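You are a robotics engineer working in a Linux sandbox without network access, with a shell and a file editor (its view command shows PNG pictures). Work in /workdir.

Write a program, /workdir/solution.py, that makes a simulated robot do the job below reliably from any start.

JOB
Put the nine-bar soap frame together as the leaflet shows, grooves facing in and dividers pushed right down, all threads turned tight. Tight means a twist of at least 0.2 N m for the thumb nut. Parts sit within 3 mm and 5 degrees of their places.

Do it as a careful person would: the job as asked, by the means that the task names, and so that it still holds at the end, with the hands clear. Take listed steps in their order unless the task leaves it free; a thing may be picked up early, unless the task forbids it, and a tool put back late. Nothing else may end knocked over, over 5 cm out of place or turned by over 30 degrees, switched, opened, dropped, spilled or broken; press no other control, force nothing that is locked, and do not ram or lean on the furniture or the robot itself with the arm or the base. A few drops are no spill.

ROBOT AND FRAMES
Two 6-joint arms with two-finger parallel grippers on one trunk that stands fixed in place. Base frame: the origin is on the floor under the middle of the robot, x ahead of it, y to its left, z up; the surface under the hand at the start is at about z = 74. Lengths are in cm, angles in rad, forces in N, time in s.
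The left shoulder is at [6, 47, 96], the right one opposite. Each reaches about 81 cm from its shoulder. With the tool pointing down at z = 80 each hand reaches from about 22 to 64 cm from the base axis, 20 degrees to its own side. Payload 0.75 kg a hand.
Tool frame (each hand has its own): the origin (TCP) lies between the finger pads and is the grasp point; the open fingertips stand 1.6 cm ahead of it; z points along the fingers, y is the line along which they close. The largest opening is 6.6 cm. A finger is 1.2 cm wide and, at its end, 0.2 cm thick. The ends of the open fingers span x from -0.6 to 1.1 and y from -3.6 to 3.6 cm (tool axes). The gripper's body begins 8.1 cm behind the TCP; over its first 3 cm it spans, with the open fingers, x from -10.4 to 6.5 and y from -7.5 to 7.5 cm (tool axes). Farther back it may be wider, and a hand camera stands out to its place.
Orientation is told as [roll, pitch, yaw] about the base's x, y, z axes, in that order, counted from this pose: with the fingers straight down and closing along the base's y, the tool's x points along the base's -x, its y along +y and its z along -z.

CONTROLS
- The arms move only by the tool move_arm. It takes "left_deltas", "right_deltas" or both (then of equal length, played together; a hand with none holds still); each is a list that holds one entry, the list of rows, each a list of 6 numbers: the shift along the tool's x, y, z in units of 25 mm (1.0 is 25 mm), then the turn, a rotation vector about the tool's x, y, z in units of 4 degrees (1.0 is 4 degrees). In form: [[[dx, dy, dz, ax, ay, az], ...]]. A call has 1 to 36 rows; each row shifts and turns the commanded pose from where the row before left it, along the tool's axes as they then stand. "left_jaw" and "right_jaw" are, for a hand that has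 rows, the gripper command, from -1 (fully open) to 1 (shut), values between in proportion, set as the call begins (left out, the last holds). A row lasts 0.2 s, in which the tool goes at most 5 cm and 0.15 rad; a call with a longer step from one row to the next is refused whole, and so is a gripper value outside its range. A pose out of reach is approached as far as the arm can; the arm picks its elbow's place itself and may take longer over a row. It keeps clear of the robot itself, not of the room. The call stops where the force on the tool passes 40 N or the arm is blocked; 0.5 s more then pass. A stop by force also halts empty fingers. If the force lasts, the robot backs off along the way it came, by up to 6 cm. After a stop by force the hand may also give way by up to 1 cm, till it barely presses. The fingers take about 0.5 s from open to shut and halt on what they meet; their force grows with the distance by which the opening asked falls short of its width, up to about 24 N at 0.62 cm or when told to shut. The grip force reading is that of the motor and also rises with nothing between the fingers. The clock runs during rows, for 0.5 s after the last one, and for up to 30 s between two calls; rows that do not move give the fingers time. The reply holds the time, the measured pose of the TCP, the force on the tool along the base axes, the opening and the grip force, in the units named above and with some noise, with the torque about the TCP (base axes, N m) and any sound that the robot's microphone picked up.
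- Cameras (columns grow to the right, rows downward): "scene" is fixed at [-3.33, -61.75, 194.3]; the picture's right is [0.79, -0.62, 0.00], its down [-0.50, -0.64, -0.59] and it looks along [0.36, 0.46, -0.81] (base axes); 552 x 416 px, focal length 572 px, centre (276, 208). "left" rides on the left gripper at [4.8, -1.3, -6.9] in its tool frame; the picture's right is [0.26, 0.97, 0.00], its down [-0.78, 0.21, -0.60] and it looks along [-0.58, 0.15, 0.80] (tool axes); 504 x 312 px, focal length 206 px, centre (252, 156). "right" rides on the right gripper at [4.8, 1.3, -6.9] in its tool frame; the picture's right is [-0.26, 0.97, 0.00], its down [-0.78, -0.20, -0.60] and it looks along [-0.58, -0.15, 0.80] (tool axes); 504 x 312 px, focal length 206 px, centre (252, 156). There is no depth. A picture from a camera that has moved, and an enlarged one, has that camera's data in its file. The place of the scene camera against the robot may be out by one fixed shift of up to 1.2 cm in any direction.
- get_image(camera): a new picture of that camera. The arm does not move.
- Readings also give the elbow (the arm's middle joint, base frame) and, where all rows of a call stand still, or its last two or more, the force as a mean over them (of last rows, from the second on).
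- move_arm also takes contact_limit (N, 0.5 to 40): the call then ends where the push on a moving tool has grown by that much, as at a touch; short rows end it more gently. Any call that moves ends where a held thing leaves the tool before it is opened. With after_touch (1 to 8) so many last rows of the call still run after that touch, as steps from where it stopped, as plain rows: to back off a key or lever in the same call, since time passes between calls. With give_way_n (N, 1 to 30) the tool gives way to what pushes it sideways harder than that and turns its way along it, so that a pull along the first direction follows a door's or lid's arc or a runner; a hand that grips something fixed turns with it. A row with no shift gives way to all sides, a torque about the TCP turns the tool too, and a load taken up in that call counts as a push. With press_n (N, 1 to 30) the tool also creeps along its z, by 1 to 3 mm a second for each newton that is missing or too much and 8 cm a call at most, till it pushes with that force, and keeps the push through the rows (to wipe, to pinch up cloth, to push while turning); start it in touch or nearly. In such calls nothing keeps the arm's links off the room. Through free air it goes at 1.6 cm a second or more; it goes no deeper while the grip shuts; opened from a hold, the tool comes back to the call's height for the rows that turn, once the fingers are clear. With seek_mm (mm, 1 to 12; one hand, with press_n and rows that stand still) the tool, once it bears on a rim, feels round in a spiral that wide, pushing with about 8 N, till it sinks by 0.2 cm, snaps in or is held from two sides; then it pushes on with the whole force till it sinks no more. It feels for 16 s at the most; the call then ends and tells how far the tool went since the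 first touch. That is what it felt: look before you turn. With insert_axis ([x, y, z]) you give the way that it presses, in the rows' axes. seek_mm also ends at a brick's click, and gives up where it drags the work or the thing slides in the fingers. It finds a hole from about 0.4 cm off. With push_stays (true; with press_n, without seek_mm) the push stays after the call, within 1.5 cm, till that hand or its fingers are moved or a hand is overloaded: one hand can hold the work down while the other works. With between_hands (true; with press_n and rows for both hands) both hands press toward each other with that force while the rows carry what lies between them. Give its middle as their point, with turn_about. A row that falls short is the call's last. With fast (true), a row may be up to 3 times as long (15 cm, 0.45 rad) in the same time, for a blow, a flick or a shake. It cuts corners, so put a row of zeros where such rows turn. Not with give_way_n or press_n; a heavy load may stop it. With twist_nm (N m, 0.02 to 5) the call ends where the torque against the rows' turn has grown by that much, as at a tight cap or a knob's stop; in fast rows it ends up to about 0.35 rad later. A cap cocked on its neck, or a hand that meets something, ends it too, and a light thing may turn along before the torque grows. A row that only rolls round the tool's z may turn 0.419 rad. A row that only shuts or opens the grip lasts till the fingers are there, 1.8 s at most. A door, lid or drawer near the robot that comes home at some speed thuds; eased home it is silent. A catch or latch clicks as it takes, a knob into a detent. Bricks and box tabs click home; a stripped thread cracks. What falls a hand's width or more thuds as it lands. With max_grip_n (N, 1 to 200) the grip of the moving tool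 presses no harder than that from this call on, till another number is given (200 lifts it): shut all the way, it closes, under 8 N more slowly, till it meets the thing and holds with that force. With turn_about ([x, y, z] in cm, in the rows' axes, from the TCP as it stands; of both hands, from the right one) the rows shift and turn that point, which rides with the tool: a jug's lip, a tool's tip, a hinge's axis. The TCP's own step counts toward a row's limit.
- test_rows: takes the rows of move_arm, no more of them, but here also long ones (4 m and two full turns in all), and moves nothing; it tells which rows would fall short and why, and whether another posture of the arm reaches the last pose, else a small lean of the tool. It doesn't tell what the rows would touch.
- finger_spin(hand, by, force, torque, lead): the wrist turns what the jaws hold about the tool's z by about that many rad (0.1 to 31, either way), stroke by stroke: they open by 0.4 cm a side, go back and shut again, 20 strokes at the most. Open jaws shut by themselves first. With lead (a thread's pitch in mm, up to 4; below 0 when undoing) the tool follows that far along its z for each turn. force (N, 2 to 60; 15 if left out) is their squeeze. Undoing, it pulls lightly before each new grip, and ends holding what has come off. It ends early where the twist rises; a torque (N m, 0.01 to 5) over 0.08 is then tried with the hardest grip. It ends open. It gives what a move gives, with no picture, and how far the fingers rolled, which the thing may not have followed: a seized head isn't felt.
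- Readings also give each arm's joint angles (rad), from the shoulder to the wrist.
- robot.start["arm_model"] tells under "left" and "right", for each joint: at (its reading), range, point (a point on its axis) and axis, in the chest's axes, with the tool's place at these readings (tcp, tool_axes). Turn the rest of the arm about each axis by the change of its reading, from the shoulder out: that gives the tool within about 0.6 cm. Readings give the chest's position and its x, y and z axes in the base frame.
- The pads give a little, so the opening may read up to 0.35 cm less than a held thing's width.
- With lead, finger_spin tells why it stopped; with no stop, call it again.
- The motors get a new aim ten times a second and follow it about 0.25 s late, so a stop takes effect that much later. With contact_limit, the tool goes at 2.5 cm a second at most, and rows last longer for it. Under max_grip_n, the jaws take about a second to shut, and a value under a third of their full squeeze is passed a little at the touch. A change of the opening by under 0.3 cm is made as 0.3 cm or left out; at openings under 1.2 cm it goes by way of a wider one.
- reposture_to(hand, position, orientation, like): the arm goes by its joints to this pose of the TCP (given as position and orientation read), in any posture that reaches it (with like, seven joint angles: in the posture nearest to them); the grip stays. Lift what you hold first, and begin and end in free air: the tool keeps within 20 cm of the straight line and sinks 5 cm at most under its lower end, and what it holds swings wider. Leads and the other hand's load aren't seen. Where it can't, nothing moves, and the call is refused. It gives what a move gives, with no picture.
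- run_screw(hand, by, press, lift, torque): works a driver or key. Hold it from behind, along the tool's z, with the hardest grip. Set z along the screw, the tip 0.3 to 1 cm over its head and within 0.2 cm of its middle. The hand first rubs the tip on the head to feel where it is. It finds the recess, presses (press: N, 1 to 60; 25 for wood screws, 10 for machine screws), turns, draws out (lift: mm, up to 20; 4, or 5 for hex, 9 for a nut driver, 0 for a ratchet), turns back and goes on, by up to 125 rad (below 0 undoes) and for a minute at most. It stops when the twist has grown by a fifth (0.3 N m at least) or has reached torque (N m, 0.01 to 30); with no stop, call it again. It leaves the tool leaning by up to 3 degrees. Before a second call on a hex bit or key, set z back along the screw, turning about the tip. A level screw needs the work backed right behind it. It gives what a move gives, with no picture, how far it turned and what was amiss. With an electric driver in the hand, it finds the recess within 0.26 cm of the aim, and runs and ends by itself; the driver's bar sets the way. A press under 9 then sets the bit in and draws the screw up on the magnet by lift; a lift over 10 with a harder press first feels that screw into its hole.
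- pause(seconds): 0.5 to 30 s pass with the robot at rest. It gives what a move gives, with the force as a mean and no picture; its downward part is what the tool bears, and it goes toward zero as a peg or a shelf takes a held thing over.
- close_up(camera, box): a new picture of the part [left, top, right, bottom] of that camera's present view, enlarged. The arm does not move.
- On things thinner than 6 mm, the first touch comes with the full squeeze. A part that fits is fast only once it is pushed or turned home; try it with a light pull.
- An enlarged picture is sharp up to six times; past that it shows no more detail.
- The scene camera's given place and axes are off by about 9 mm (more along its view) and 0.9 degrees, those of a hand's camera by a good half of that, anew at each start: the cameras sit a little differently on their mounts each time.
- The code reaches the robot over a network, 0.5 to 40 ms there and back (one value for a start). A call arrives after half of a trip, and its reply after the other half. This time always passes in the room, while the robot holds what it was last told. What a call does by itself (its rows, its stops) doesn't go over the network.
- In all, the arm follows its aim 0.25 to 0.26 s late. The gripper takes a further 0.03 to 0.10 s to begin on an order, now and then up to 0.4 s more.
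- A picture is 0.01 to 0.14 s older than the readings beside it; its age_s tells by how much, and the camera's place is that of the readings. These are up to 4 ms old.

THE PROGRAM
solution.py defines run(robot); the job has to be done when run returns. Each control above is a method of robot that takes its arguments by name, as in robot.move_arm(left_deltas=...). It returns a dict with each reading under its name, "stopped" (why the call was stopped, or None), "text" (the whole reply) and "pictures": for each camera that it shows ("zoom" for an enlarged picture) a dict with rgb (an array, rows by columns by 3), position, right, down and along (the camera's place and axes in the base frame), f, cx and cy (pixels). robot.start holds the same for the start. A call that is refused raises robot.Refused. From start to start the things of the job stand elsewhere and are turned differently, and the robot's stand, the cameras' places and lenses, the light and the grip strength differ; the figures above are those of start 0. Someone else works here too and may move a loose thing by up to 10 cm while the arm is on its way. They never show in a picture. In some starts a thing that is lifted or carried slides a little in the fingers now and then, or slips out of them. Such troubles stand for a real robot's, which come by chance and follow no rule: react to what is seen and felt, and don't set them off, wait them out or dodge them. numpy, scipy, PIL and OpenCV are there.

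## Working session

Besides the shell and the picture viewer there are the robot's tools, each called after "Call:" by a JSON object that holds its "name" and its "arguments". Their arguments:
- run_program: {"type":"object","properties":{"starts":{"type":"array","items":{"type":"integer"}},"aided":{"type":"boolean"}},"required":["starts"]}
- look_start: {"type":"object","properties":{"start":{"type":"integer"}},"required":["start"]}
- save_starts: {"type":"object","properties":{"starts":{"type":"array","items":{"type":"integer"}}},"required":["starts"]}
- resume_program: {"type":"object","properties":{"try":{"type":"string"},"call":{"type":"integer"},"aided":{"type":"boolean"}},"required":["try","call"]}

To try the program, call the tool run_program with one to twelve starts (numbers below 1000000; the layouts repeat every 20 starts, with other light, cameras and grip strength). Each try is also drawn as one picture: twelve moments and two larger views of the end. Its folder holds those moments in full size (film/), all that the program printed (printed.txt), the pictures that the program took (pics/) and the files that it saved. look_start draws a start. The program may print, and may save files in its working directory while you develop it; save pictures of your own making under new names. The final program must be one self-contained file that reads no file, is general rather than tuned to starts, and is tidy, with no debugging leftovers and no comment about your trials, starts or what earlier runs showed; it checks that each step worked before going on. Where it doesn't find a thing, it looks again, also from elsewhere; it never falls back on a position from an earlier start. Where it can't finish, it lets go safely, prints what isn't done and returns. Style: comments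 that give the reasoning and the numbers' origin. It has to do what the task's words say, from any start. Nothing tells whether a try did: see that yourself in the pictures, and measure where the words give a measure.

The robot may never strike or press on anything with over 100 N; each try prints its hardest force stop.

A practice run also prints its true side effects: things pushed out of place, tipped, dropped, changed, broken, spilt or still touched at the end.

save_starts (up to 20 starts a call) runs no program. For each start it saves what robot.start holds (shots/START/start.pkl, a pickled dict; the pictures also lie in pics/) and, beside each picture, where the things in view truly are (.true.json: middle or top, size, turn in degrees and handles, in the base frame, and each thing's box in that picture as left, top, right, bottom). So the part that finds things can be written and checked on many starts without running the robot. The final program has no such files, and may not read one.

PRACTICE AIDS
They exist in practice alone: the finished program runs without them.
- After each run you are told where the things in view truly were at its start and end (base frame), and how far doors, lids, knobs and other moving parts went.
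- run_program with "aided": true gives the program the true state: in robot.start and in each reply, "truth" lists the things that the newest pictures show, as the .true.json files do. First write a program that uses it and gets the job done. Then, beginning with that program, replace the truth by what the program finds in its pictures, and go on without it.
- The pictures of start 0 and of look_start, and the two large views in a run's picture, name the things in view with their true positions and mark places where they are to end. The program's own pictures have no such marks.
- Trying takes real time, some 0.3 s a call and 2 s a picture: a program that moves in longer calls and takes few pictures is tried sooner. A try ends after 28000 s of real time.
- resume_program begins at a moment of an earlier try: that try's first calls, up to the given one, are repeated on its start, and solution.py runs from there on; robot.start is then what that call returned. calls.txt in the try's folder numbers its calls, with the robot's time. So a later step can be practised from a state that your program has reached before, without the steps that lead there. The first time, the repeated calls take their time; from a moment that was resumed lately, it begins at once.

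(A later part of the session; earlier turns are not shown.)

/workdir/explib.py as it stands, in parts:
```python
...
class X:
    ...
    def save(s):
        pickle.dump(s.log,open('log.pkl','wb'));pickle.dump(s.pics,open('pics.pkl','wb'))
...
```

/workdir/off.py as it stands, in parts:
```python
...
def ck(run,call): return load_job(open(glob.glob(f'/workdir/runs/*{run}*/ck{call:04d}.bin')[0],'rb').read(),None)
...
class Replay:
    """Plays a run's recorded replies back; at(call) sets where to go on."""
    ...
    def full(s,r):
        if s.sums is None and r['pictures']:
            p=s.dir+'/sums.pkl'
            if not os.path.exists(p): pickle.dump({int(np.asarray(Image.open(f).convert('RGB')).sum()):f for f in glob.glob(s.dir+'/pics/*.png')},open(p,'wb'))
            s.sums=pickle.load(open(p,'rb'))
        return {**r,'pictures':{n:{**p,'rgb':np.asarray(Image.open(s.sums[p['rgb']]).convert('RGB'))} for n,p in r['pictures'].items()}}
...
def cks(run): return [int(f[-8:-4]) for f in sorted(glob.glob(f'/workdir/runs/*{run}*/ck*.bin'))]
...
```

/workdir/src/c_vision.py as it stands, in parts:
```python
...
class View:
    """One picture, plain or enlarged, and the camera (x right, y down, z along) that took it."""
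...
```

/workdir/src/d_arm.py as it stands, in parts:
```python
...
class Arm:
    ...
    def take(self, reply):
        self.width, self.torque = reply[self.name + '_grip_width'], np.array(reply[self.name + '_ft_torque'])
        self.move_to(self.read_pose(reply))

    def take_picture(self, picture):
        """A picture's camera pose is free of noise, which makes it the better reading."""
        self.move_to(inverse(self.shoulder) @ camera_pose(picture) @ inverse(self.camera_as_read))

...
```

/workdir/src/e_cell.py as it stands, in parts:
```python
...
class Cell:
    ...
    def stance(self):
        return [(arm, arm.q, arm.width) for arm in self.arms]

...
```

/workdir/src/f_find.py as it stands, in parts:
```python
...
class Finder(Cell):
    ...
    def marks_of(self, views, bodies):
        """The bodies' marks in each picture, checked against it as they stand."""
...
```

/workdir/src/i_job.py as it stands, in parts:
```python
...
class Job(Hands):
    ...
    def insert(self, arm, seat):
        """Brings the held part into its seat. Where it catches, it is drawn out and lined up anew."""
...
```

```bash
cd /workdir && cat src/f_find.py; cat devhook.py
```

```text
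# ---------------------------------------------------------------------------------------------
# Finding things: their colour tells where to try, their edges decide
# ---------------------------------------------------------------------------------------------

STOCK = {'base': 1, 'long rack': 1, 'short rack': 1, 'side': 2, 'end': 2, 'long divider': 2, 'cross divider': 2,
         'bar': 2, 'nut': 4}
FIXTURES = ('base', 'short rack', 'long rack')
WALLS = ('side', 'end')
PLATES = (*WALLS, 'long divider', 'cross divider')
# The racks' slots, across the rack, with what they are made for.
SLOTS = {'long rack': (('long divider', -2.0), ('long divider', 1.6), ('side', 5.6), ('side', 10.0)),
         'short rack': (('cross divider', -2.0), ('cross divider', 1.6), ('end', 5.6), ('end', 10.0))}
HALF_TURN = flat(0, 0, 0, np.pi)
ARMS_REACH = np.array([(15.0, -75.0), (80.0, 75.0)])    # the part of the table worth searching
SURE = 0.7      # a rack that is fitted rightly has about 0.8 of its marks on an edge; one slot off, up to 0.55
CELL = 0.4      # a fallen part is looked for in a grid this fine, up to 13 cm over the table
KIT_RADIUS = 35.0       # parts lie within 25 cm of the middle of a rack or the base, and may be shifted by 10


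def rolled(kind, roll):
    """The pose of a thing that is rolled about its length and has its middle at the origin."""
    return pose(rotation=turn(X * roll)) @ pose(-SHAPES[kind].middle)


def middle_height(kind, roll):
    return -apply(rolled(kind, roll), SHAPES[kind].points)[:, 2].min()


class Finder(Cell):
    def __init__(self, robot):
        super().__init__(robot)
        self.front = None
        self.gone, self.headings = [], {}       # the parts now missed, and which way each wall pointed before that

    def all_of(self, *kinds):
        return [body for body in self.things if body.kind in kinds]

    @property
    def base(self):
        return self.all_of('base')[0]

    def over_base(self, points):
        return np.all(np.abs(apply(inverse(self.base.T), points)[..., :2]) < self.base.shape.high[:2], axis=-1)

    def is_known(self, body):
        """Whether another thing of the same kind is already noted at that very place."""
        return any(np.all(np.abs(apply(inverse(other.T), body.middle) - other.shape.middle) < 0.3 * other.shape.size + 0.4)
                   for other in self.all_of(body.kind) if other is not body)

    def add(self, body, doubts, frame=None):
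        self.things.append(body)
        self.belief.reset(body, doubts, frame)

    def drop(self, body):
        for thing in self.things:
            if thing.parent is body:
                thing.hand_to(body.parent)
        body.hand_to(None)
        self.gone.append(body)
        self.things.remove(body)
        self.belief.forget(body)

    def chart(self, view):
        """For every second pixel: where it meets the known scene, what that is, and its look against the table's."""
        pixels = np.stack(np.meshgrid(*(np.arange(4.0, n - 4, 2) for n in view.size)), -1)
        depth, tint, _ = view.cast(pixels.reshape(-1, 2), self.scene)
        points = apply(view.camera.T, view.rays(pixels) * depth.reshape(*pixels.shape[:2], 1))
        tint = tint.reshape(pixels.shape[:2])
        looks = sample(view.looks(1.5), pixels)
        searched = np.all((points[..., :2] > ARMS_REACH[0]) & (points[..., :2] < ARMS_REACH[1]), axis=-1) & (tint < FINGER)
        woody = searched & (norm((looks - LOOKS[TABLE]) / LOOK_SPREAD, axis=-1) < 2.2)
        if woody.sum() > 200:
            looks += LOOKS[TABLE] - np.median(looks[woody], axis=0)
        return points, np.where(searched, tint, HIDDEN), looks

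    def colour_of(self, view, kind):
        """The chart's points, which of them have the colour of a kind of thing, and which have it unexplained."""
        points, tint, looks = self.chart(view)
        own = SHAPES[kind].solids[0].tint
        misfit = [np.min([norm((looks - LOOKS[t] - shade * UPRIGHT_SHADE) / LOOK_SPREAD, axis=-1)
                          for shade in (0, 0.5, 1)], axis=0) for t in range(BLACK + 1)]
        coloured = (misfit[own] < 3.0) & (misfit[own] < np.minimum(misfit[TABLE], misfit[RACK]))
        if own == BLACK:
            coloured = looks[..., 0] < LOOKS[BLACK, 0] + 0.25
        return points, coloured, coloured & (tint != HIDDEN) & (misfit[own] < np.choose(np.minimum(tint, BLACK), misfit))

    def near_kit(self, points):
        if self.missing(*FIXTURES):
            return np.full(points.shape[:-1], True)
        return np.min([norm(points - body.at, axis=-1) for body in self.all_of(*FIXTURES)], axis=0) < KIT_RADIUS

    def spots(self, view, kind, height, level=None):
        """Where the middle of a thing could be, going by pixels of its colour that nothing known explains."""
        points, coloured, mask = self.colour_of(view, kind)
        # A patch much broader than the thing is something else, such as the floor.
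        eye = view.camera.at
        broad = 0.5 * view.f * norm(SHAPES[kind].size[1:]) / norm(points - eye, axis=-1)
        inward = cv2.distanceTransform(coloured.astype(np.uint8), cv2.DIST_L2, 3)
        apart = cv2.distanceTransform((inward < broad).astype(np.uint8), cv2.DIST_L2, 3)
        mask &= apart > 1.5 * broad
        if kind == 'base':
            mask &= inward > 0.05 * broad
        points = points[mask & self.near_kit(points)]
        rise = height + (0 if level is None else level - points[:, 2:])
        return points + (eye - points) * rise / (eye[2] - points[:, 2:])

    def guesses(self, view, spots, members, period):
        """The best few (score, pose) of a group of things, tried at each spot in every direction."""
        carrier = Body('carrier')
        bodies = [Body(kind, T, carrier) for kind, T in members]
        length = max(body.shape.size[0] for body in bodies)
        found = []
        cells = np.floor(spots / (*[min(2 * length, 12.0)] * 2, 1.5))
        for cell in np.unique(cells, axis=0):
            near = spots[(cells == cell).all(1)]
            if len(near) < 4:
                continue
            middle = np.median(near, axis=0)
            pixel = norm(middle - view.camera.at) / view.f
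            pitch = max(1.5 * pixel, length / 40)
            near = near[np.unique(np.round(near[:, :2] / pitch), axis=0, return_index=True)[1]]
            turns = np.arange(-15 * DEG, 15 * DEG, 2 * pitch / length)
            for yaw in np.arange(0, period - 0.01, 30 * DEG):
                carrier.local = flat(*middle, yaw)
                steps = np.zeros((len(near), len(turns), 6))
                steps[..., :3], steps[..., 5] = apply(inverse(carrier.T), near)[:, None], turns
                steps = steps.reshape(-1, 6)
                merits, count = step_merits(view, bodies, self.scene + bodies, carrier, steps, pitch / pixel)
                # Few marks fit anywhere by chance, so each score is thinned by some that count as misses.
                found += distinct([(merits[k] / (count + 8), carrier.local @ step_pose(steps[k]))
                                   for k in np.argsort(-merits)[:40]], 0.3, length)[:2]
        return found

    def marks_of(self, views, bodies):
        """The bodies' marks in each picture, checked against it as they stand."""
        marked = []
        for view in in_turn(views):
            marks = Marks(view, bodies, self.scene)
            if marks.count:
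                marks.search(3 * marks.errors() + 2)
                marks.hit, marks.pull = marks.hits(), marks.pulls()
            marked.append(marks)
        return marked

    def tally(self, views, bodies):
        """For each picture, how many marks of the bodies fit and how many there are."""
        return tally_of(self.marks_of(views, bodies))

    def merits(self, views, bodies, mover, steps, blur):
        """For each step of a mover that carries the bodies, how well they fit the pictures, blurred by so many cm."""
        merits, count = np.zeros(len(steps)), 15
        for view in views:
            with posed(view.stance):
                pixels = np.clip(blur * view.f / norm(mover.at - view.camera.at), 1.5, 8.0)
                own, n = step_merits(view, bodies, self.scene + [b for b in bodies if b not in self.things], mover, steps, pixels)
            merits, count = merits + own, count + n
        return merits / count

    def fit_all(self, views, subjects=()):
        for view in views:
            self.fit([view], subjects)

    def take_in(self, views, bodies, least=0.6, fewest=50):
        """Fits bodies to pictures one by one, and keeps only what fits well: the cameras may still be degrees off.

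        A picture that doesn't fit is tried again when others have narrowed things down. Gives how many did fit.
        """
        waiting = list(views)
        for _ in range(2):
            count = len(waiting)
            for view in list(waiting):
                before = self.belief.saved()
                own = support(self.belief.update([view], bodies, self.scene), bodies)
                if self.verbose and fewest: print('      ', self.cameras[view.camera], np.array(own))
                if own.count >= fewest and own.share > least and own.weakest > least - 0.2:
                    waiting.remove(view)
                else:
                    self.belief.restore(before)
            if len(waiting) == count:
                break
        return len(views) - len(waiting)

    def try_out(self, views, group, doubts, frame=None):
        """Fits new bodies to the pictures and takes them out again. Gives their share of fitting marks, and the state."""
        before = self.belief.saved()
        for body, own in zip(group, doubts):
            self.add(body, own, frame)
        taken = self.take_in(views, group) if group[0].kind in FIXTURES else self.take_in(views, group, 0.4, 0)
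        marked = self.marks_of(views, group)
        hits, count = tally_of(marked)
        share = min(hits.sum() / (count.sum() + 10), 2 * support([marks for marks in marked if marks.count], group).weakest)
        others = [Body('base without studs', body.T) if body.kind == 'base' else body for body in self.things if body not in group]
        # A real thing shows in two pictures, and rests on something without sinking into it; only a stud goes through.
        shows = min(taken, np.sum((hits > 0.5 * count) & (hits >= 6))) >= min(len(views), 2)
        if not shows or abs(gap(group, others, True, 1.0)) > 0.5 or self.is_known(group[0]):
            share = 0.0
        if self.verbose: print('   ', group[0].kind, hits, count, round(share, 2), group[0].middle, group[0].T[:3, 2], yaw_of(group[0].T) / DEG)
        state = self.belief.saved()
        for body in group[::-1]:
            self.things.remove(body)
            self.belief.forget(body)
        self.belief.restore(before)
        return share, group, state

    def adopt(self, group, state):
        for body in group:
            self.add(body, doubt(1, 1))
        self.belief.restore(state)

    def find_fixture(self, views, kind):
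        """Looks for the base, or for a rack with the plates in it; the cameras may still be degrees off."""
        plates = [(plate, flat(0, y, RACK_BOARD) @ HALF_TURN) for plate, y in SLOTS.get(kind, ())]
        key, centre = (plates[0][0], apply(plates[0][1], SHAPES[plates[0][0]].middle)) if plates else (kind, 1.9 * Z)
        members = [(name, pose(-centre) @ T) for name, T in [(kind, np.eye(4))] + plates]
        doubts = [doubt((2.5, 2.5, 0.01), (0.02, 0.02, 5.0))] + [doubt((0.15, 0.05, 0.02), (1.0, 0.05, 0.3))] * len(plates)
        best = (FITTING, [], None)
        for view in views:
            with posed(view.stance):
                spots = self.spots(view, key, centre[2], TABLE_Z)
                guesses = self.guesses(view, spots, members, 2 * np.pi if plates else np.pi)
            for _, T in distinct(guesses, 0.3, 0)[:2]:
                fixture = Body(kind, T @ members[0][1])
                group = [fixture] + [Body(name, U, fixture) for name, U in plates]
                if best[0] < SURE:
                    best = max(best, self.try_out(self.best_views(views, fixture, view), group, doubts), key=cost_of)
            if best[0] > SURE:
                break
        if best[1]:
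            self.adopt(*best[1:])

    def refind(self, views, fixture):
        """Looks for the base or a rack, with all that sits in it, as far round its last place as it may have been pushed."""
        group, start, before = self.with_load(fixture), fixture.T, self.belief.saved()
        steps = grid((11.0, 0.6), (11.0, 0.6), 0, 0, 0, (36 * DEG, 3 * DEG))
        merits = self.merits(views, group, fixture, steps, 0.35)
        trials = [(FITTING, before)]
        for _, T in distinct([(merits[k], start @ step_pose(steps[k])) for k in np.argsort(-merits)[:300]], 0, 0)[:4]:
            self.belief.restore(before)
            fixture.put(T)
            self.belief.reset(fixture, doubt((0.7, 0.7, 0.01), (0.02, 0.02, 3.0)))
            self.fit_all(views, [fixture])
            hits, count = self.tally(views, group)
            trials.append((hits.sum() / (count.sum() + 10), self.belief.saved()))
        self.note('refind', fixture.kind, [round(trial[0], 2) for trial in trials])
        self.belief.restore(max(trials, key=lambda trial: trial[0])[1])

    def best_views(self, views, body, first=None):
        """The few pictures that show most of a body."""
        self.things.append(body)
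        count = self.tally(views, [body])[1] + [1000 * (view is first) for view in views]
        self.things.remove(body)
        return [views[k] for k in np.argsort(-count)[:4] if count[k] >= 6]

    def how_it_lies(self, views, kind, middle):
        """Tries the ways that a part can lie about a level frame at its middle; the plainest that fits well is taken."""
        if kind == 'nut':
            ways = [(yaw, roll) for roll, count in ((180, 1), (40, 4), (90, 4)) for yaw in np.arange(count) * 90]
        else:
            ways = [(0, roll) for roll in ((30, -30, 90, 60, -60) if kind == 'bar' else (90, -90, 45, -45, 180))]
        trials = []
        for yaw, roll in [(0, 0), (0, 0)] + ways:
            tilts = (12 if kind == 'bar' else 20, 20 if kind == 'nut' else 4) if trials else (1.0, 0.3)
            body = Body(kind, middle @ flat(0, 0, 0, yaw * DEG) @ rolled(kind, roll * DEG))
            share, *found = self.try_out(views, [body], [doubt(0.7, (*tilts, 3))], body.T @ pose(body.shape.middle, turn(-X * roll * DEG)))
            trials.append((share - 0.07 * bool(trials), *found))
            if share > 0.78:
                break
        return max(trials, key=lambda trial: trial[0])

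    def polish(self, views, body, carrier):
        """Slides a guess along its length and along the first picture's line of sight, to where all pictures agree."""
        length = body.shape.size[0]
        with posed(views[0].stance):
            ray = unit(apply(inverse(carrier.T), views[0].camera.at))
< truncated lines 277-324 >
...es show a wall's grooves on the face where its model has them, below 0 if on the other.

        A groove shows as a line at least 20 percent darker than the wood; the grain's lines stay under 6 percent.
        """
        xs, zs = np.meshgrid(np.linspace(-1.2, 1.2, 41), np.linspace(0.6, 4.0, 8))
        votes = 0.0
        for view in in_turn(views):
            for face, x in itertools.product((1, -1), span(CROSS_X if wall.kind == 'side' else LONG_Y)):
                points = apply(wall.T, np.stack([x + xs, np.full_like(xs, 0.55 * face), zs], -1))
                pixels, depth = view.project(points), apply(inverse(view.camera.T), points)[..., 2]
                nearest = view.cast(pixels.reshape(-1, 2), self.scene)[0].reshape(depth.shape)
                rows = pixels[np.all(view.inside(pixels) & (depth > 2.0) & (nearest > depth - 0.3), axis=1)]
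                if len(rows) > 2 and face * unit(view.camera.at - wall.middle) @ wall.T[:3, 1] > 0.15:
                    # Seven samples make a groove's width; where that is under 2.5 pixels, the picture counts less.
                    wide = abs(np.linalg.det([rows[0, 7] - rows[0, 0], unit(rows[-1, 0] - rows[0, 0])]))
                    light = np.median(look_of(sample(view.rgb, rows))[..., 0], axis=0)
                    darker = np.max(np.minimum(light[:-14], light[14:]) - light[7:-7])
                    votes += face * np.clip(darker / 0.1 - 1, -0.5, 1) * min(wide / 2.5, 1) ** 2
        return votes

    def orient(self, views, wall, trust=0.1):
        """Turns a wall's model over if another way round is likelier. Gives whether it was right as it stood.

        The outline is the same all four ways round, and top and foot differ only by chamfers. But the grooves tell
        the faces apart, a fall or a push seldom swaps the ends, and otherwise a wall stands on its foot.
        """
        if wall.kind not in WALLS:
            return True
        if wall not in self.headings:
            gone = sorted((body for body in self.gone if body.kind == wall.kind), key=lambda body: norm(body.middle - wall.middle))
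            self.headings[wall] = gone[0].T[:3, 0] if gone else 0 * X
        T, grooves = wall.T, np.clip(self.grooves_seen(views, wall), -1.5, 1.5)
        ways = [T @ pose(wall.shape.middle, turn(np.pi * axis)) @ pose(-wall.shape.middle) for axis in (0 * X, X, Y, Z)]
        best = max(ways, key=lambda U: 2 * grooves * U[:3, 1] @ T[:3, 1] + 1.5 * self.headings[wall] @ U[:3, 0] + U[2, 2]
                   + trust * (U is ways[0]))
        self.note('grooves', round(grooves, 2), [U is best for U in ways].index(True))
        if best is not ways[0]:
            wall.put(best)
            self.belief.reset(wall, doubt(0.3, (3.0, 1.0, 1.0)))
        return best is ways[0]

    def hull(self, views, kind, low):
        """For a block of cells over the table, -1 to 1: how well the pictures agree that a part of this kind is there."""
        block = ((np.r_[ARMS_REACH[1], TABLE_Z + 13.0] - low) / CELL).astype(int)
        cells = (low + CELL * np.moveaxis(np.indices(block), 0, -1).reshape(-1, 3)).astype(np.float32)
        near = np.flatnonzero(self.near_kit(cells))
        cells, votes, count = cells[near], 0.0, 1.0
        for view in in_turn(views):
            points, coloured, unexplained = self.colour_of(view, kind)
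            # The chart has every second pixel, from the fifth on.
            pixels = np.round(view.project(cells) / 2 - 2).astype(int)
            shown = np.all((pixels >= 0) & (pixels < coloured.shape[::-1]), axis=1)
            x, y = (pixels * shown[:, None]).T
            shown &= norm(cells - view.camera.at, axis=1) < norm(points - view.camera.at, axis=-1)[y, x] + CELL
            vote = cv2.dilate(np.where(unexplained, 1.0, np.where(coloured, 0.3, -1.0)), np.ones((2, 2)))
            votes, count = votes + shown * vote[y, x], count + shown
        hull = np.full(block, -1.0)
        hull.flat[near] = np.where(count > 2, votes / count, np.minimum(votes / count, 0))
        return hull

    def poses_in_hull(self, views, kind):
        """The few poses of a part's middle, at any slant, in which it best fills the hull of its colour."""
        shape, rng, low = SHAPES[kind], np.random.default_rng(0), np.r_[ARMS_REACH[0], TABLE_Z + 0.15]
        hull = np.pad(self.hull(views, kind, low), 1, constant_values=-1)
        points = grid((0.47, 0.094), (0.3, 0.6), (0.42, 0.28), 0, 0, 0)[:, :3] * shape.size

        def fill(middles, axes):
            cells = (middles[:, None] + points @ axes.as_matrix().transpose(0, 2, 1) - low) / CELL + 1
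            return map_coordinates(hull, np.moveaxis(cells, -1, 0), order=1, mode='nearest').mean(1)

        likely = np.argwhere(hull > 0.6 * max(hull.max(), 0.1))
        if not len(likely):
            return []
        # Many poses at random; then the better ones are shaken, less and less, and keep what fills the hull better.
        middles = low + CELL * (rng.choice(likely, 60000) - 1)
        axes = Rotation.from_euler('ZYX', np.c_[rng.uniform(0, np.pi, (60000, 2)), rng.normal(0, 0.25, 60000)][:, (0, 2, 1)])
        for count, shake in zip((1500, 500, 200, 100, 50, 50), 1.2 * 0.65 ** np.arange(6)):
            scores = fill(middles, axes)
            best = np.argsort(-scores)[:count]
            middles, axes, scores = middles[best], axes[best], scores[best]
            for _ in range(12):
                steps = shake * rng.normal(size=(count, 6)) * (1.5, 0.5, 0.5, 0.4, 1.2 / shape.size[0], 1.2 / shape.size[0])
                moved, turned = middles + axes.apply(steps[:, :3]), axes * Rotation.from_rotvec(steps[:, 3:])
                better = (new := fill(moved, turned)) > scores
                middles[better], axes[better], scores[better] = moved[better], turned[better], new[better]
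        found = [(score, pose(middle, R)) for score, middle, R in zip(scores, middles, axes.as_matrix())]
        return [T for _, T in distinct(found, 0.1, 0)[:3]]

    def find_fallen(self, views, kind):
        """Trials of a plate or a bar that lies at any slant, as (share, body, pictures that show it)."""
        trials, high = [], SHAPES[kind].size[2] / 2 + 0.3
        steps = grid((1.5, 0.5), (0.9, 0.3), (high, high / 5), (10 * DEG, 10 * DEG), (2 * DEG, 2 * DEG), (2 * DEG, 2 * DEG))
        for T in self.poses_in_hull(views, kind):
            if self.verbose: print('  hull', kind, show(T))
            # The hull tells well where the part's length runs, but only roughly how it is rolled about that.
            rolls = []
            for roll in np.arange(6) * 30 * DEG:
                carrier = Body('carrier', T @ pose(rotation=turn(X * roll)))
                body = Body(kind, rolled(kind, 0), carrier)
                showing = self.best_views(views, body)
                merits = self.merits(showing, [body], carrier, steps, 0.25)
                rolls.append((merits.max(), carrier.T @ step_pose(steps[merits.argmax()]), showing))
            if self.verbose: print('  rolls', np.array([r[0] for r in rolls]))
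            _, T, showing = max(rolls, key=cost_of)
            for doubts in (doubt((0.5, 0.3, 0.3), (10, 2, 2)), doubt(0.15, (3, 0.5, 0.5))):
                # Half a roll leaves the outline as it is, but not the grooves and slots.
                flipped = []
                for flip in (0 * X, X):
                    body = Body(kind, T @ pose(rotation=turn(np.pi * flip)) @ rolled(kind, 0))
                    share = self.try_out(showing, [body], [doubts], T)[0]
                    flipped.append((share + 0.03 * body.T[2, 2], share, body))
                _, share, body = max(flipped, key=cost_of)
                T = body.T @ pose(body.shape.middle)
            trials.append((share, body, showing))
        return trials

    def find_front(self, views):
        """The x of the table's front edge before the base: the line with wood behind it and dark before it."""
        base, = self.all_of('base')
        xs, slants, ys = np.arange(12.0, base.at[0] - 8, 0.25), np.arange(-8, 9) * DEG, np.arange(-30.0, 31)
        x, slant, y = np.meshgrid(xs, slants, ys, indexing='ij')
        line = np.stack([x + slant * y, y + base.at[1], TABLE_Z + 0 * x], -1).reshape(-1, len(ys), 3)
        votes = np.zeros(len(line))
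        for view in views:
            with posed(view.stance):
                pixels = [view.project(line + X * side) for side in (0.6, -0.6)]
            behind, before = (look_of(sample(view.rgb, own)) for own in pixels)
            woody = norm(((behind - LOOKS[TABLE]) / LOOK_SPREAD), axis=-1) < 3
            votes += np.sum(np.clip(behind[..., 0] - before[..., 0], 0, 0.5) * woody * view.inside(pixels[0]) * view.inside(pixels[1]), axis=1)
        self.front = x.reshape(len(line), -1)[votes.argmax(), 0]
        if self.verbose: print('front', self.front, votes.max(), slant.reshape(len(line), -1)[votes.argmax(), 0] / DEG)

    def missing(self, *kinds):
        return [kind for kind in kinds or STOCK if len(self.all_of(kind)) < STOCK[kind]]

    def take_stock(self, views):
        """Finds what is missing in these pictures."""
        for kind in self.missing(*FIXTURES):
            self.find_fixture(views, kind)
            if self.things:
                # These pictures have partly been used already, and must not count twice.
                self.distrust(0.2)
                self.take_in(views, self.things)
        for kind in self.missing(*PLATES, 'bar', 'nut'):
            self.find_parts(views, kind)
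        self.gone = [body for body in self.gone if self.missing(body.kind)]


def tally_of(marked):
    return np.reshape([(marks.hit.sum() if marks.count else 0, marks.count) for marks in marked], (-1, 2)).T


def distinct(guesses, least, length):
    """The (score, pose, ...) entries over a score, best first, without those that lie on a better one."""
    kept, extent = [], np.array([max(length / 3, 1.5), 1.5, 3.0])
    for guess in sorted(guesses, key=lambda guess: -guess[0]):
        if guess[0] > least and all(norm((guess[1][:3, 3] - other[1][:3, 3]) @ other[1][:3, :3] / extent) > 1 for other in kept):
            kept.append(guess)
    return kept


# ---- development only ----
import pickle, time, os, base64, zlib, traceback
T0=time.time();NCALL=[0]
np.set_printoptions(suppress=True,linewidth=200,precision=2)
def overlay(view,bodies,scene):
    im=cv2.resize(np.clip(view.rgb,0,255).astype(np.uint8),None,fx=2,fy=2,interpolation=cv2.INTER_CUBIC)
    m=Marks(view,bodies,scene,spacing=5) if bodies else None
    if m and m.count:
        m.search(np.maximum(3,3*m.errors()))
        for p,a in zip(m.origin,m.hits()):
            cv2.circle(im,tuple(int(round(v*8)) for v in (p+.5)*2-.5),9,(0,255,0) if a else (255,0,255),-1,cv2.LINE_AA,3)
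    return im
_call=Cell.call
TRUTH={}
def lean_reply(r): return {**{a:b for a,b in r.items() if a!='pictures'},'pictures':{n:{**p,'rgb':int(np.asarray(p['rgb']).sum())} for n,p in (r.get('pictures') or {}).items()}}
def record(control,k,r):
    if not OFFLINE:
        with open('replies.pkl','ab') as f: pickle.dump((NCALL[0],control,k,lean_reply(r)),f)
OFFLINE=False
def call(self,control,**k):
    NCALL[0]+=1;r=_call(self,control,**k);record(control,k,r);self.last={**getattr(self,'last',{}),**{a:b for a,b in r.items() if a!='pictures'}}
    if r.get('stopped'): say('stopped:',r['stopped'])
    for line in r.get('text','').split('\n'):
        if 'sound' in line.lower() or 'heard' in line.lower(): say('TEXT',line[:200])
    return r
Cell.call=call
LOGF=open('log.txt','w')
def say(*a): print(f'[{NCALL[0]} {time.time()-T0:.0f}s]',*a,file=LOGF,flush=True)
Cell.note=lambda self,*a:say(*a)
Cell.verbose=False
_fit=Cell.fit
def fit(self,views,subjects=()):
    r=_fit(self,views,subjects)
    for view in in_turn(views):
        im=overlay(view,self.things,self.scene)
        cv2.putText(im,f'{getattr(view,"n",0)} {self.cameras[view.camera]} '+' '.join(f'{b.kind}:{v[0]:.2f}/{v[1]:.2f}/{v[2]}' for b,v in r.items()),(5,22),0,.75,(255,255,0),2)
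        n=getattr(view,'n',NCALL[0]);cv2.imwrite(f'o{n:04d}.jpg',im[...,::-1],[1,80])
    return r
Cell.fit=fit
_picture=Cell.picture
def picture(self,*a):
    v=_picture(self,*a)
    if v: v.n=NCALL[0]
    return v
Cell.picture=picture
KIND={'frame base':'base','frame side':'side','frame end':'end','long divider':'long divider','cross divider':'cross divider','clamp bar':'bar','thumb nut':'nut'}
def truth_list(r):
    t=r.get('truth') or []
    return t['things'] if isinstance(t,dict) else t
def truth_near(c,part):
    ts=[t for t in truth_list(c.last) if KIND.get(t['name'])==part.kind]
    if not ts: return ''
    t=min(ts,key=lambda t:norm(part.middle-t['centre']));return f"TRUE {t['centre']} y{t['yaw']} t{t['tilt']}"
def show(T):
    s=step_between(np.eye(4),T);return f'{s[:3]} {s[3:]/DEG}'
Body.__repr__=lambda b:b.kind
def _flat(o,memo):
    if id(o) in memo: return ('ref',memo[id(o)])
    if isinstance(o,Shape): return ('shape',[k for k,v in SHAPES.items() if v is o][0])
    if type(o).__name__ in('Body','Linkage','Arm','Belief','View','Job','Grip'):
        memo[id(o)]=len(memo);i=memo[id(o)]
        return ('obj',type(o).__name__,i,[(k,_flat(v,memo)) for k,v in o.__dict__.items() if k not in('robot','rgb','blurred','last')])
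    if isinstance(o,(list,tuple)): return (type(o).__name__,[_flat(v,memo) for v in o])
    if isinstance(o,dict): return ('dict',[(_flat(k,memo),_flat(v,memo)) for k,v in o.items()])
    return ('raw',o)
def _build(t,memo):
    if t[0]=='ref': return memo[t[1]]
    if t[0]=='shape': return SHAPES[t[1]]
    if t[0]=='obj':
        o=memo[t[2]]=object.__new__(globals()[t[1]])
        for k,v in t[3]: o.__dict__[k]=_build(v,memo)
        return o
    if t[0] in('list','tuple'): return {'list':list,'tuple':tuple}[t[0]](_build(v,memo) for v in t[1])
    if t[0]=='dict': return {_build(k,memo):_build(v,memo) for k,v in t[1]}
    return t[1]
def checkpoint(self):
    open(f'ck{NCALL[0]:04d}.bin','wb').write(zlib.compress(pickle.dumps((NCALL[0],_flat(self,{})))));say('checkpoint t',self.last.get('t'))
Job.checkpoint=checkpoint
_recover=Job.recover
def recover(self,trouble):
    self.lost=(getattr(trouble,'parts',[]) or [None])[0]
    if not OFFLINE: open(f'tr{NCALL[0]:04d}.bin','wb').write(zlib.compress(pickle.dumps((NCALL[0],_flat(self,{})))))
    _recover(self,trouble)
Job.recover=recover
def load_job(data,robot):
    NCALL[0],t=pickle.loads(zlib.decompress(data));job=_build(t,{});job.robot=robot;return job
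RESUME=None
_work=Job.work
def work(self):
    try: return _work(self)
    except Exception:
        say(traceback.format_exc()[-1200:]);raise
Job.work=work
def run(robot):
    record('start',{},robot.start)
    try:
        if RESUME: job=load_job(base64.b64decode(RESUME),robot)
        else:
            job=Job(robot)
        (globals().get('experiment') or do_job)(job)
    except Exception:
        say(traceback.format_exc()[-900:])
    say('end');print(open('log.txt').read()[-150:])
```

```bash
cd /workdir && cat > /tmp/p.py <<'E'
import sys; sys.path.insert(0,'/workdir')
from off import *
for d in sorted(glob.glob('/workdir/runs/03[457]_start*')):
    run=d.split('/')[-1]
    c=cks(run)
    if not c: continue
    j=ck(run,c[-1]);s=''
    for a in j.arms:
        s+=f' | m{np.round(a.mount.at-a.shoulder[:3,3],2)} t{np.round(a.tool.local[:3,3],2)} c{np.round(a.camera.local[:3,3]-a.camera_as_read[:3,3],2)}'
    print(run[:3],run[9:],s.replace('  ',' '))
E
OPENBLAS_NUM_THREADS=1 python3 - < /tmp/p.py; grep -n "finger" src/b_model.py
```

```text
034 180  | m[0.08 0.03 0.11] t[-0.08 -0.03 0.1 ] c[-0.3  0.23 0.55] | m[ 0.06 -0.04 0.04] t[-0.01 -0.1  0.08] c[ 0.49 0.58 -0.29]
034 181  | m[-0.42 0.3  0.04] t[-0.02 -0.02 0.03] c[-0.85 0.44 -0.22] | m[0.19 0.45 0.21] t[0.05 0.  0.19] c[-0.67 -0.04 0.18]
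034 183  | m[ 0.1 -0.06 0.21] t[-0.01 -0.02 0.04] c[ 0.64 -0.14 -0.72] | m[0.15 0.17 0.15] t[-0.01 -0.07 0.17] c[ 0.61 -0.27 -0.29]
034 184  | m[-0.08 -0.09 0.07] t[-0.01 -0.01 0.02] c[ 0.6 -0.38 -0.43] | m[-0.14 0.32 0.11] t[ 0.13 0.23 -0.38] c[ 0.28 0.67 -0.4 ]
034 185  | m[0.16 0.19 0.13] t[ 0.01 -0.01 0.06] c[-0.01 0.44 0.34] | m[ 0.03 -0.03 0.13] t[-0.04 -0.07 0.15] c[ 0.33 0.14 -0.55]
034 186  | m[-0.01 -0.11 0.13] t[-0.  -0.  0.15] c[ 0.79 0.33 -1.06] | m[ 0.08 -0.2  0.18] t[0.02 0.04 0.09] c[-0.71 -0.04 1.11]
034 187  | m[-0.12 0.42 0.12] t[0.01 0.01 0.08] c[ 0.13 0.08 -0.17] | m[0.17 0.04 0.13] t[-0.03 0.08 0.14] c[-0.5 -0.05 0.96]
034 188  | m[ 0.1 -0.22 -0.05] t[-0.03 0.06 -0.01] c[ 0.28 0.03 -0.67] | m[0.16 0.16 0.06] t[-0.04 -0.04 0.11] c[ 0.54 0.1 -0.79]
034 189  | m[0.18 0.18 0.07] t[-0.01 0.01 0.07] c[ 0.51 -0.15 0.32] | m[ 0.06 -0.28 0.08] t[-0.08 0.01 0.1 ] c[ 0.52 -0.16 -0.65]
034 192  | m[-0.04 -0.08 0.15] t[-0.03 0.05 0.1 ] c[-0.29 0.08 0.23] | m[ 0.04 -0.02 0.12] t[-0.04 -0.04 0.12] c[-0.3 -0.37 0.28]
034 194  | m[ 0.21 -0.24 0.16] t[-0.04 -0.04 0.06] c[ 0.41 0.27 -0.73] | m[-0.08 -0.1  0.05] t[-0.  -0.04 0.14] c[-0.01 -0.09 -0.44]
034 197  | m[ 0.09 -0.04 0.06] t[0.  0.02 0.05] c[ 0.97 -0.44 -0.84] | m[ 0.02 -0.03 0.11] t[0.04 0.03 0.14] c[-0.36 -0.34 0.64]
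035 200  | m[ 0.08 -0.17 0.06] t[-0.06 -0.04 0.06] c[ 0.31 0.48 -0.52] | m[ 0.14 -0.3  0.08] t[-0.01 -0.02 0.19] c[-0.35 -0.14 0.55]
035 202  | m[ 0.06 -0.16 -0.02] t[-0.06 0.  0.08] c[0.15 0.27 0.41] | m[0.01 0.14 0.08] t[ 0.02 -0.06 0.1 ] c[-0.19 0.13 0.05]
035 209  | m[-0.28 0.57 0.1 ] t[-0.02 -0.01 0.1 ] c[ 0.06 -0.11 0.35] | m[0.29 0.07 0.03] t[-0.03 0.03 0.08] c[ 0.01 -0.48 0.26]
035 210  | m[ 0.09 -0.25 0.03] t[-0.09 0.05 0.12] c[-0.04 -0.07 0.18] | m[-0.09 -0.34 0.17] t[-0.04 0.09 0.13] c[ 0.79 0.2 -0.65]
035 211  | m[0.15 0.18 0.05] t[-0.02 -0.  0.09] c[ 0.4 -0.36 -0.81] | m[ 0.15 -0.18 0.19] t[-0.05 0.06 0.17] c[-0.14 -0.32 0.57]
035 212  | m[0.01 0.04 0.09] t[-0.06 0.05 0.06] c[-0.13 0.25 -0.4 ] | m[0.01 0.12 0.09] t[-0.07 -0.02 0.03] c[ 0.14 -0.09 -1.24]
035 213  | m[-0.04 -0.11 0.1 ] t[-0.05 -0.01 0.07] c[-0.59 0.29 0.27] | m[-0.06 0.27 0.13] t[-0.04 0.03 0.14] c[-0.01 -0.03 0.35]
035 214  | m[ 0.11 -0.07 0.1 ] t[-0.05 -0.03 0.12] c[ 0.27 0.05 -0.08] | m[0.24 0.06 0.03] t[ 0.02 -0.01 0.08] c[-0.15 -0.11 -0.09]
035 215  | m[-0.01 0.15 0.14] t[-0.03 0.  0.03] c[-0.21 -0.15 0.9 ] | m[-0.01 -0.1  0.18] t[-0.01 -0.07 0.18] c[-0.41 0.16 0.31]
035 216  | m[ 0.05 -0.16 -0. ] t[-0.04 0.02 0.07] c[ 0.39 -0.1  0.04] | m[0.03 0.09 0.12] t[-0.08 0.  0.09] c[ 0.22 0.5 -0.6 ]
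035 218  | m[-0.17 0.32 0.11] t[-0.05 -0.03 0.09] c[-0.23 -0.38 -0.09] | m[-0.  -0.22 0.17] t[ 0.01 -0.03 0.14] c[-0.1  0.36 -0.1 ]
035 219  | m[-0.1  0.5  0.02] t[-0.04 0.01 0.04] c[-0.18 -0.18 0.03] | m[0.11 0.36 0.06] t[0.01 0.03 0.06] c[ 0.52 0.47 -0.72]
037 220  | m[ 0.18 -0.04 0.08] t[-0.01 -0.  0.07] c[-0.  0.22 -0.83] | m[ 0.15 -0.18 0.11] t[-0.09 0.05 0.09] c[ 0.26 -0.29 -0.27]
037 221  | m[-0.2  0.11 0.06] t[-0.05 0.  0.05] c[ 0.53 -0.18 -0.01] | m[0.19 0.26 0.19] t[-0.  -0.05 0.15] c[-0.01 0.25 0.07]
037 223  | m[ 0.08 -0.21 0.17] t[-0.01 -0.03 0.05] c[-0.01 -0.61 -0.42] | m[-0.01 -0.02 0.12] t[ 0.  -0.02 0.18] c[ 0.09 -0.27 0.04]
037 224  | m[-0.23 -0.23 0.26] t[ 0.22 -0.24 -0.48] c[-0.17 0.05 0.44] | m[0.12 0.2 0.06] t[-0.06 -0.05 0.11] c[-0.71 -0.02 0.44]
037 225  | m[0.02 0.04 0.06] t[-0.02 -0.04 0.08] c[ 0.12 -0.34 0.11] | m[-0.02 -0.19 0.12] t[-0.02 -0.03 0.12] c[ 0.04 0.34 -0.41]
037 226  | m[0.1 0.07 0.11] t[-0.03 0.03 0.06] c[ 0.05 0.14 -0.1 ] | m[-0.04 0.15 0.21] t[-0.04 -0.02 0.15] c[ 0.5  0.09 -0.23]
037 227  | m[0.04 0.18 0.09] t[-0.03 0.02 0.06] c[-0.26 0.05 0.22] | m[ 0.24 -0.16 0.17] t[-0.04 0.07 0.14] c[-0.02 0.06 -0.35]
037 228  | m[ 0.08 -0.27 0.03] t[-0.05 -0.01 0.06] c[-0.63 0.12 0.89] | m[ 0.06 -0.01 0.07] t[ 0.01 -0.02 0.12] c[-0.05 -0.14 0.57]
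037 229  | m[-0.02 0.2  0.24] t[-0.01 0.03 0.12] c[ 0.02 -0.1 -0.28] | m[ 0.08 -0.29 0.08] t[-0.1  0.02 0.09] c[ 0.59 0.44 -0.23]
037 232  | m[-0.15 0.1  0.08] t[-0.03 -0.01 0.09] c[1.12 0.18 0.21] | m[ 0.04 0.13 -0.01] t[-0.01 -0.08 0.01] c[ 0.12 -0.02 -0.34]
037 233  | m[-0.01 -0.13 0.09] t[-0.02 -0.02 0.08] c[0.06 0.08 0.01] | m[-0.04 0.18 0.15] t[0.02 0.04 0.18] c[-0.4 -0.4  0.02]
037 237  | m[-0.01 0.17 0.06] t[-0.02 -0.01 0.03] c[ 0.57 0.22 -0.76] | m[0.1 0.13 0.1 ] t[-0.  0.01 0.13] c[-0.15 0.32 -0.01]
107:def finger_solids(side):
127:    'finger+': finger_solids(1),
128:    'finger-': finger_solids(-1),
```

```bash
cd /workdir && sed -n 100,135p src/b_model.py; cat > /tmp/p.py <<'E'
import sys; sys.path.insert(0,'/workdir')
from off import *
ims=[]
for run,k in (('037_start224',0),('034_start184',1),('037_start225',0)):
    j=ck(run,cks(run)[0]);r=Replay(run);a=j.arms[k]
    es=[e for n,e in r.log.items() if n!='start' and e[1]=='get_image' and e[2]['camera']==a.name][:6]
    for e in (es[2],es[3]):
        p=r.full(e[3])['pictures'][a.name];a.take(e[3]) if 'left_joint angles' in e[3] else None
        a.take_picture(p);v=View(p,a.camera,j.stance())
        m=j.marks_of([v],a.fingers)[0];print(run,e[0],a.width,m.count,m.hit.mean())
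        im=cv2.resize(np.clip(255*(v.rgb/255)**.55,0,255).astype(np.uint8),None,fx=2,fy=2,interpolation=cv2.INTER_CUBIC)
        for q,h in zip(m.origin,m.hit): cv2.circle(im,tuple(int(round(x*8)) for x in (q+.5)*2-.5),12,(0,255,0) if h else (255,0,255),-1,cv2.LINE_AA,3)
        ims.append(im)
Image.fromarray(np.vstack([np.hstack(ims[i:i+2]) for i in (0,2,4)])).save('/workdir/view/a.png')
E
OPENBLAS_NUM_THREADS=1 python3 - < /tmp/p.py
```

```text
def rack_solids(length, rail_at, for_bars):
    """A board with two slotted rails. The rails only count as what hides things and is in the way."""
    rails = [(-3.55, 10.5, 2.2)] + [(-11.8, -4.45, BAR_RAIL)] * for_bars
    return [box(span(length / 2), span(12.5), (0, RACK_BOARD), RACK)] + [
        box((x - 0.58, x + 0.58), (near, far), (RACK_BOARD, top), HIDDEN) for near, far, top in rails for x in span(rail_at)]


def finger_solids(side):
    """Four tapering pieces, from the tip back, as the hands' cameras show them. The inner faces form a narrow V."""
    rings = [oblong(xs, side * np.array(ys), z) for xs, ys, z in (
        ((-0.11, 0.88), (-0.013, 0.158), 1.52), ((-1.09, 1.41), (0.258, 1.42), -1.23), ((-2.05, 2.0), (0.45, 2.25), -3.45),
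        ((-2.65, 2.85), (0.55, 2.45), -4.75), ((-2.65, 3.05), (0.55, 2.45), -7.7))]
    return [Solid(a, b, tint) for a, b, tint in zip(rings, rings[1:], (FINGER, HIDDEN, HIDDEN, HIDDEN))]


SOLIDS = {
    'base': base_solids(),
    'base without studs': [solid for solid in base_solids() if solid.tint != STEEL],
    'side': wall_solids(22.0, CROSS_X),
    'end': wall_solids(14.9, LONG_Y),
    'long divider': divider_solids(20.5, CROSS_X, True, BLUE),
    'cross divider': divider_solids(15.7, LONG_Y, False, PINK),
    'bar': [box(span(13.0), span(1.0), (0, 1.2), BROWN)] + [disc(x, 0, 0.4, (-0.002, 1.202), HOLE, 12) for x in span(STUD_X)],
    'nut': [disc(0, 0, 1.35, (0.57, 1.6), BLACK, 12), disc(0, 0, 0.6, (0, 0.57), YELLOW, 12),
            disc(0, 0, 0.33, (-0.002, 1.602), HOLE, 12)],
    'long rack': rack_solids(27.0, 7.0, True),
    'short rack': rack_solids(20.0, 5.2, False),
    'finger+': finger_solids(1),
    'finger-': finger_solids(-1),
    # The gripper's body as the task gives it, and the wrist behind it. What follows are generous envelopes.
    'hand': [box((-10.4, 6.5), span(7.5), (-11.1, -8.1), HIDDEN), box((-10.4, 6.5), span(4.5), (-15.0, -11.1), HIDDEN),
             box(span(3.5), span(4.0), (-23.0, -15.0), HIDDEN)],
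    'link': [box(span(4.0), span(5.0), (-4.0, 34.0), HIDDEN)],
    'turret': [disc(0, 0, 8.0, (-12.0, 4.0), HIDDEN, 8)],
    'platform': [box((-10, 18.2), span(61), (70, 85.3), VOID)],     # with the 2 cm that the robot keeps from its top
    'leaflet': [box((0, 30), span(25), (0, 30), HIDDEN)],
037_start224 9 6.6 57 0.8947368421052632
037_start224 13 6.6 55 0.8727272727272727
034_start184 11 6.59 47 0.7659574468085106
034_start184 15 6.59 48 0.7708333333333334
037_start225 9 6.6 52 0.9807692307692307
037_start225 13 6.6 55 0.9818181818181818
```

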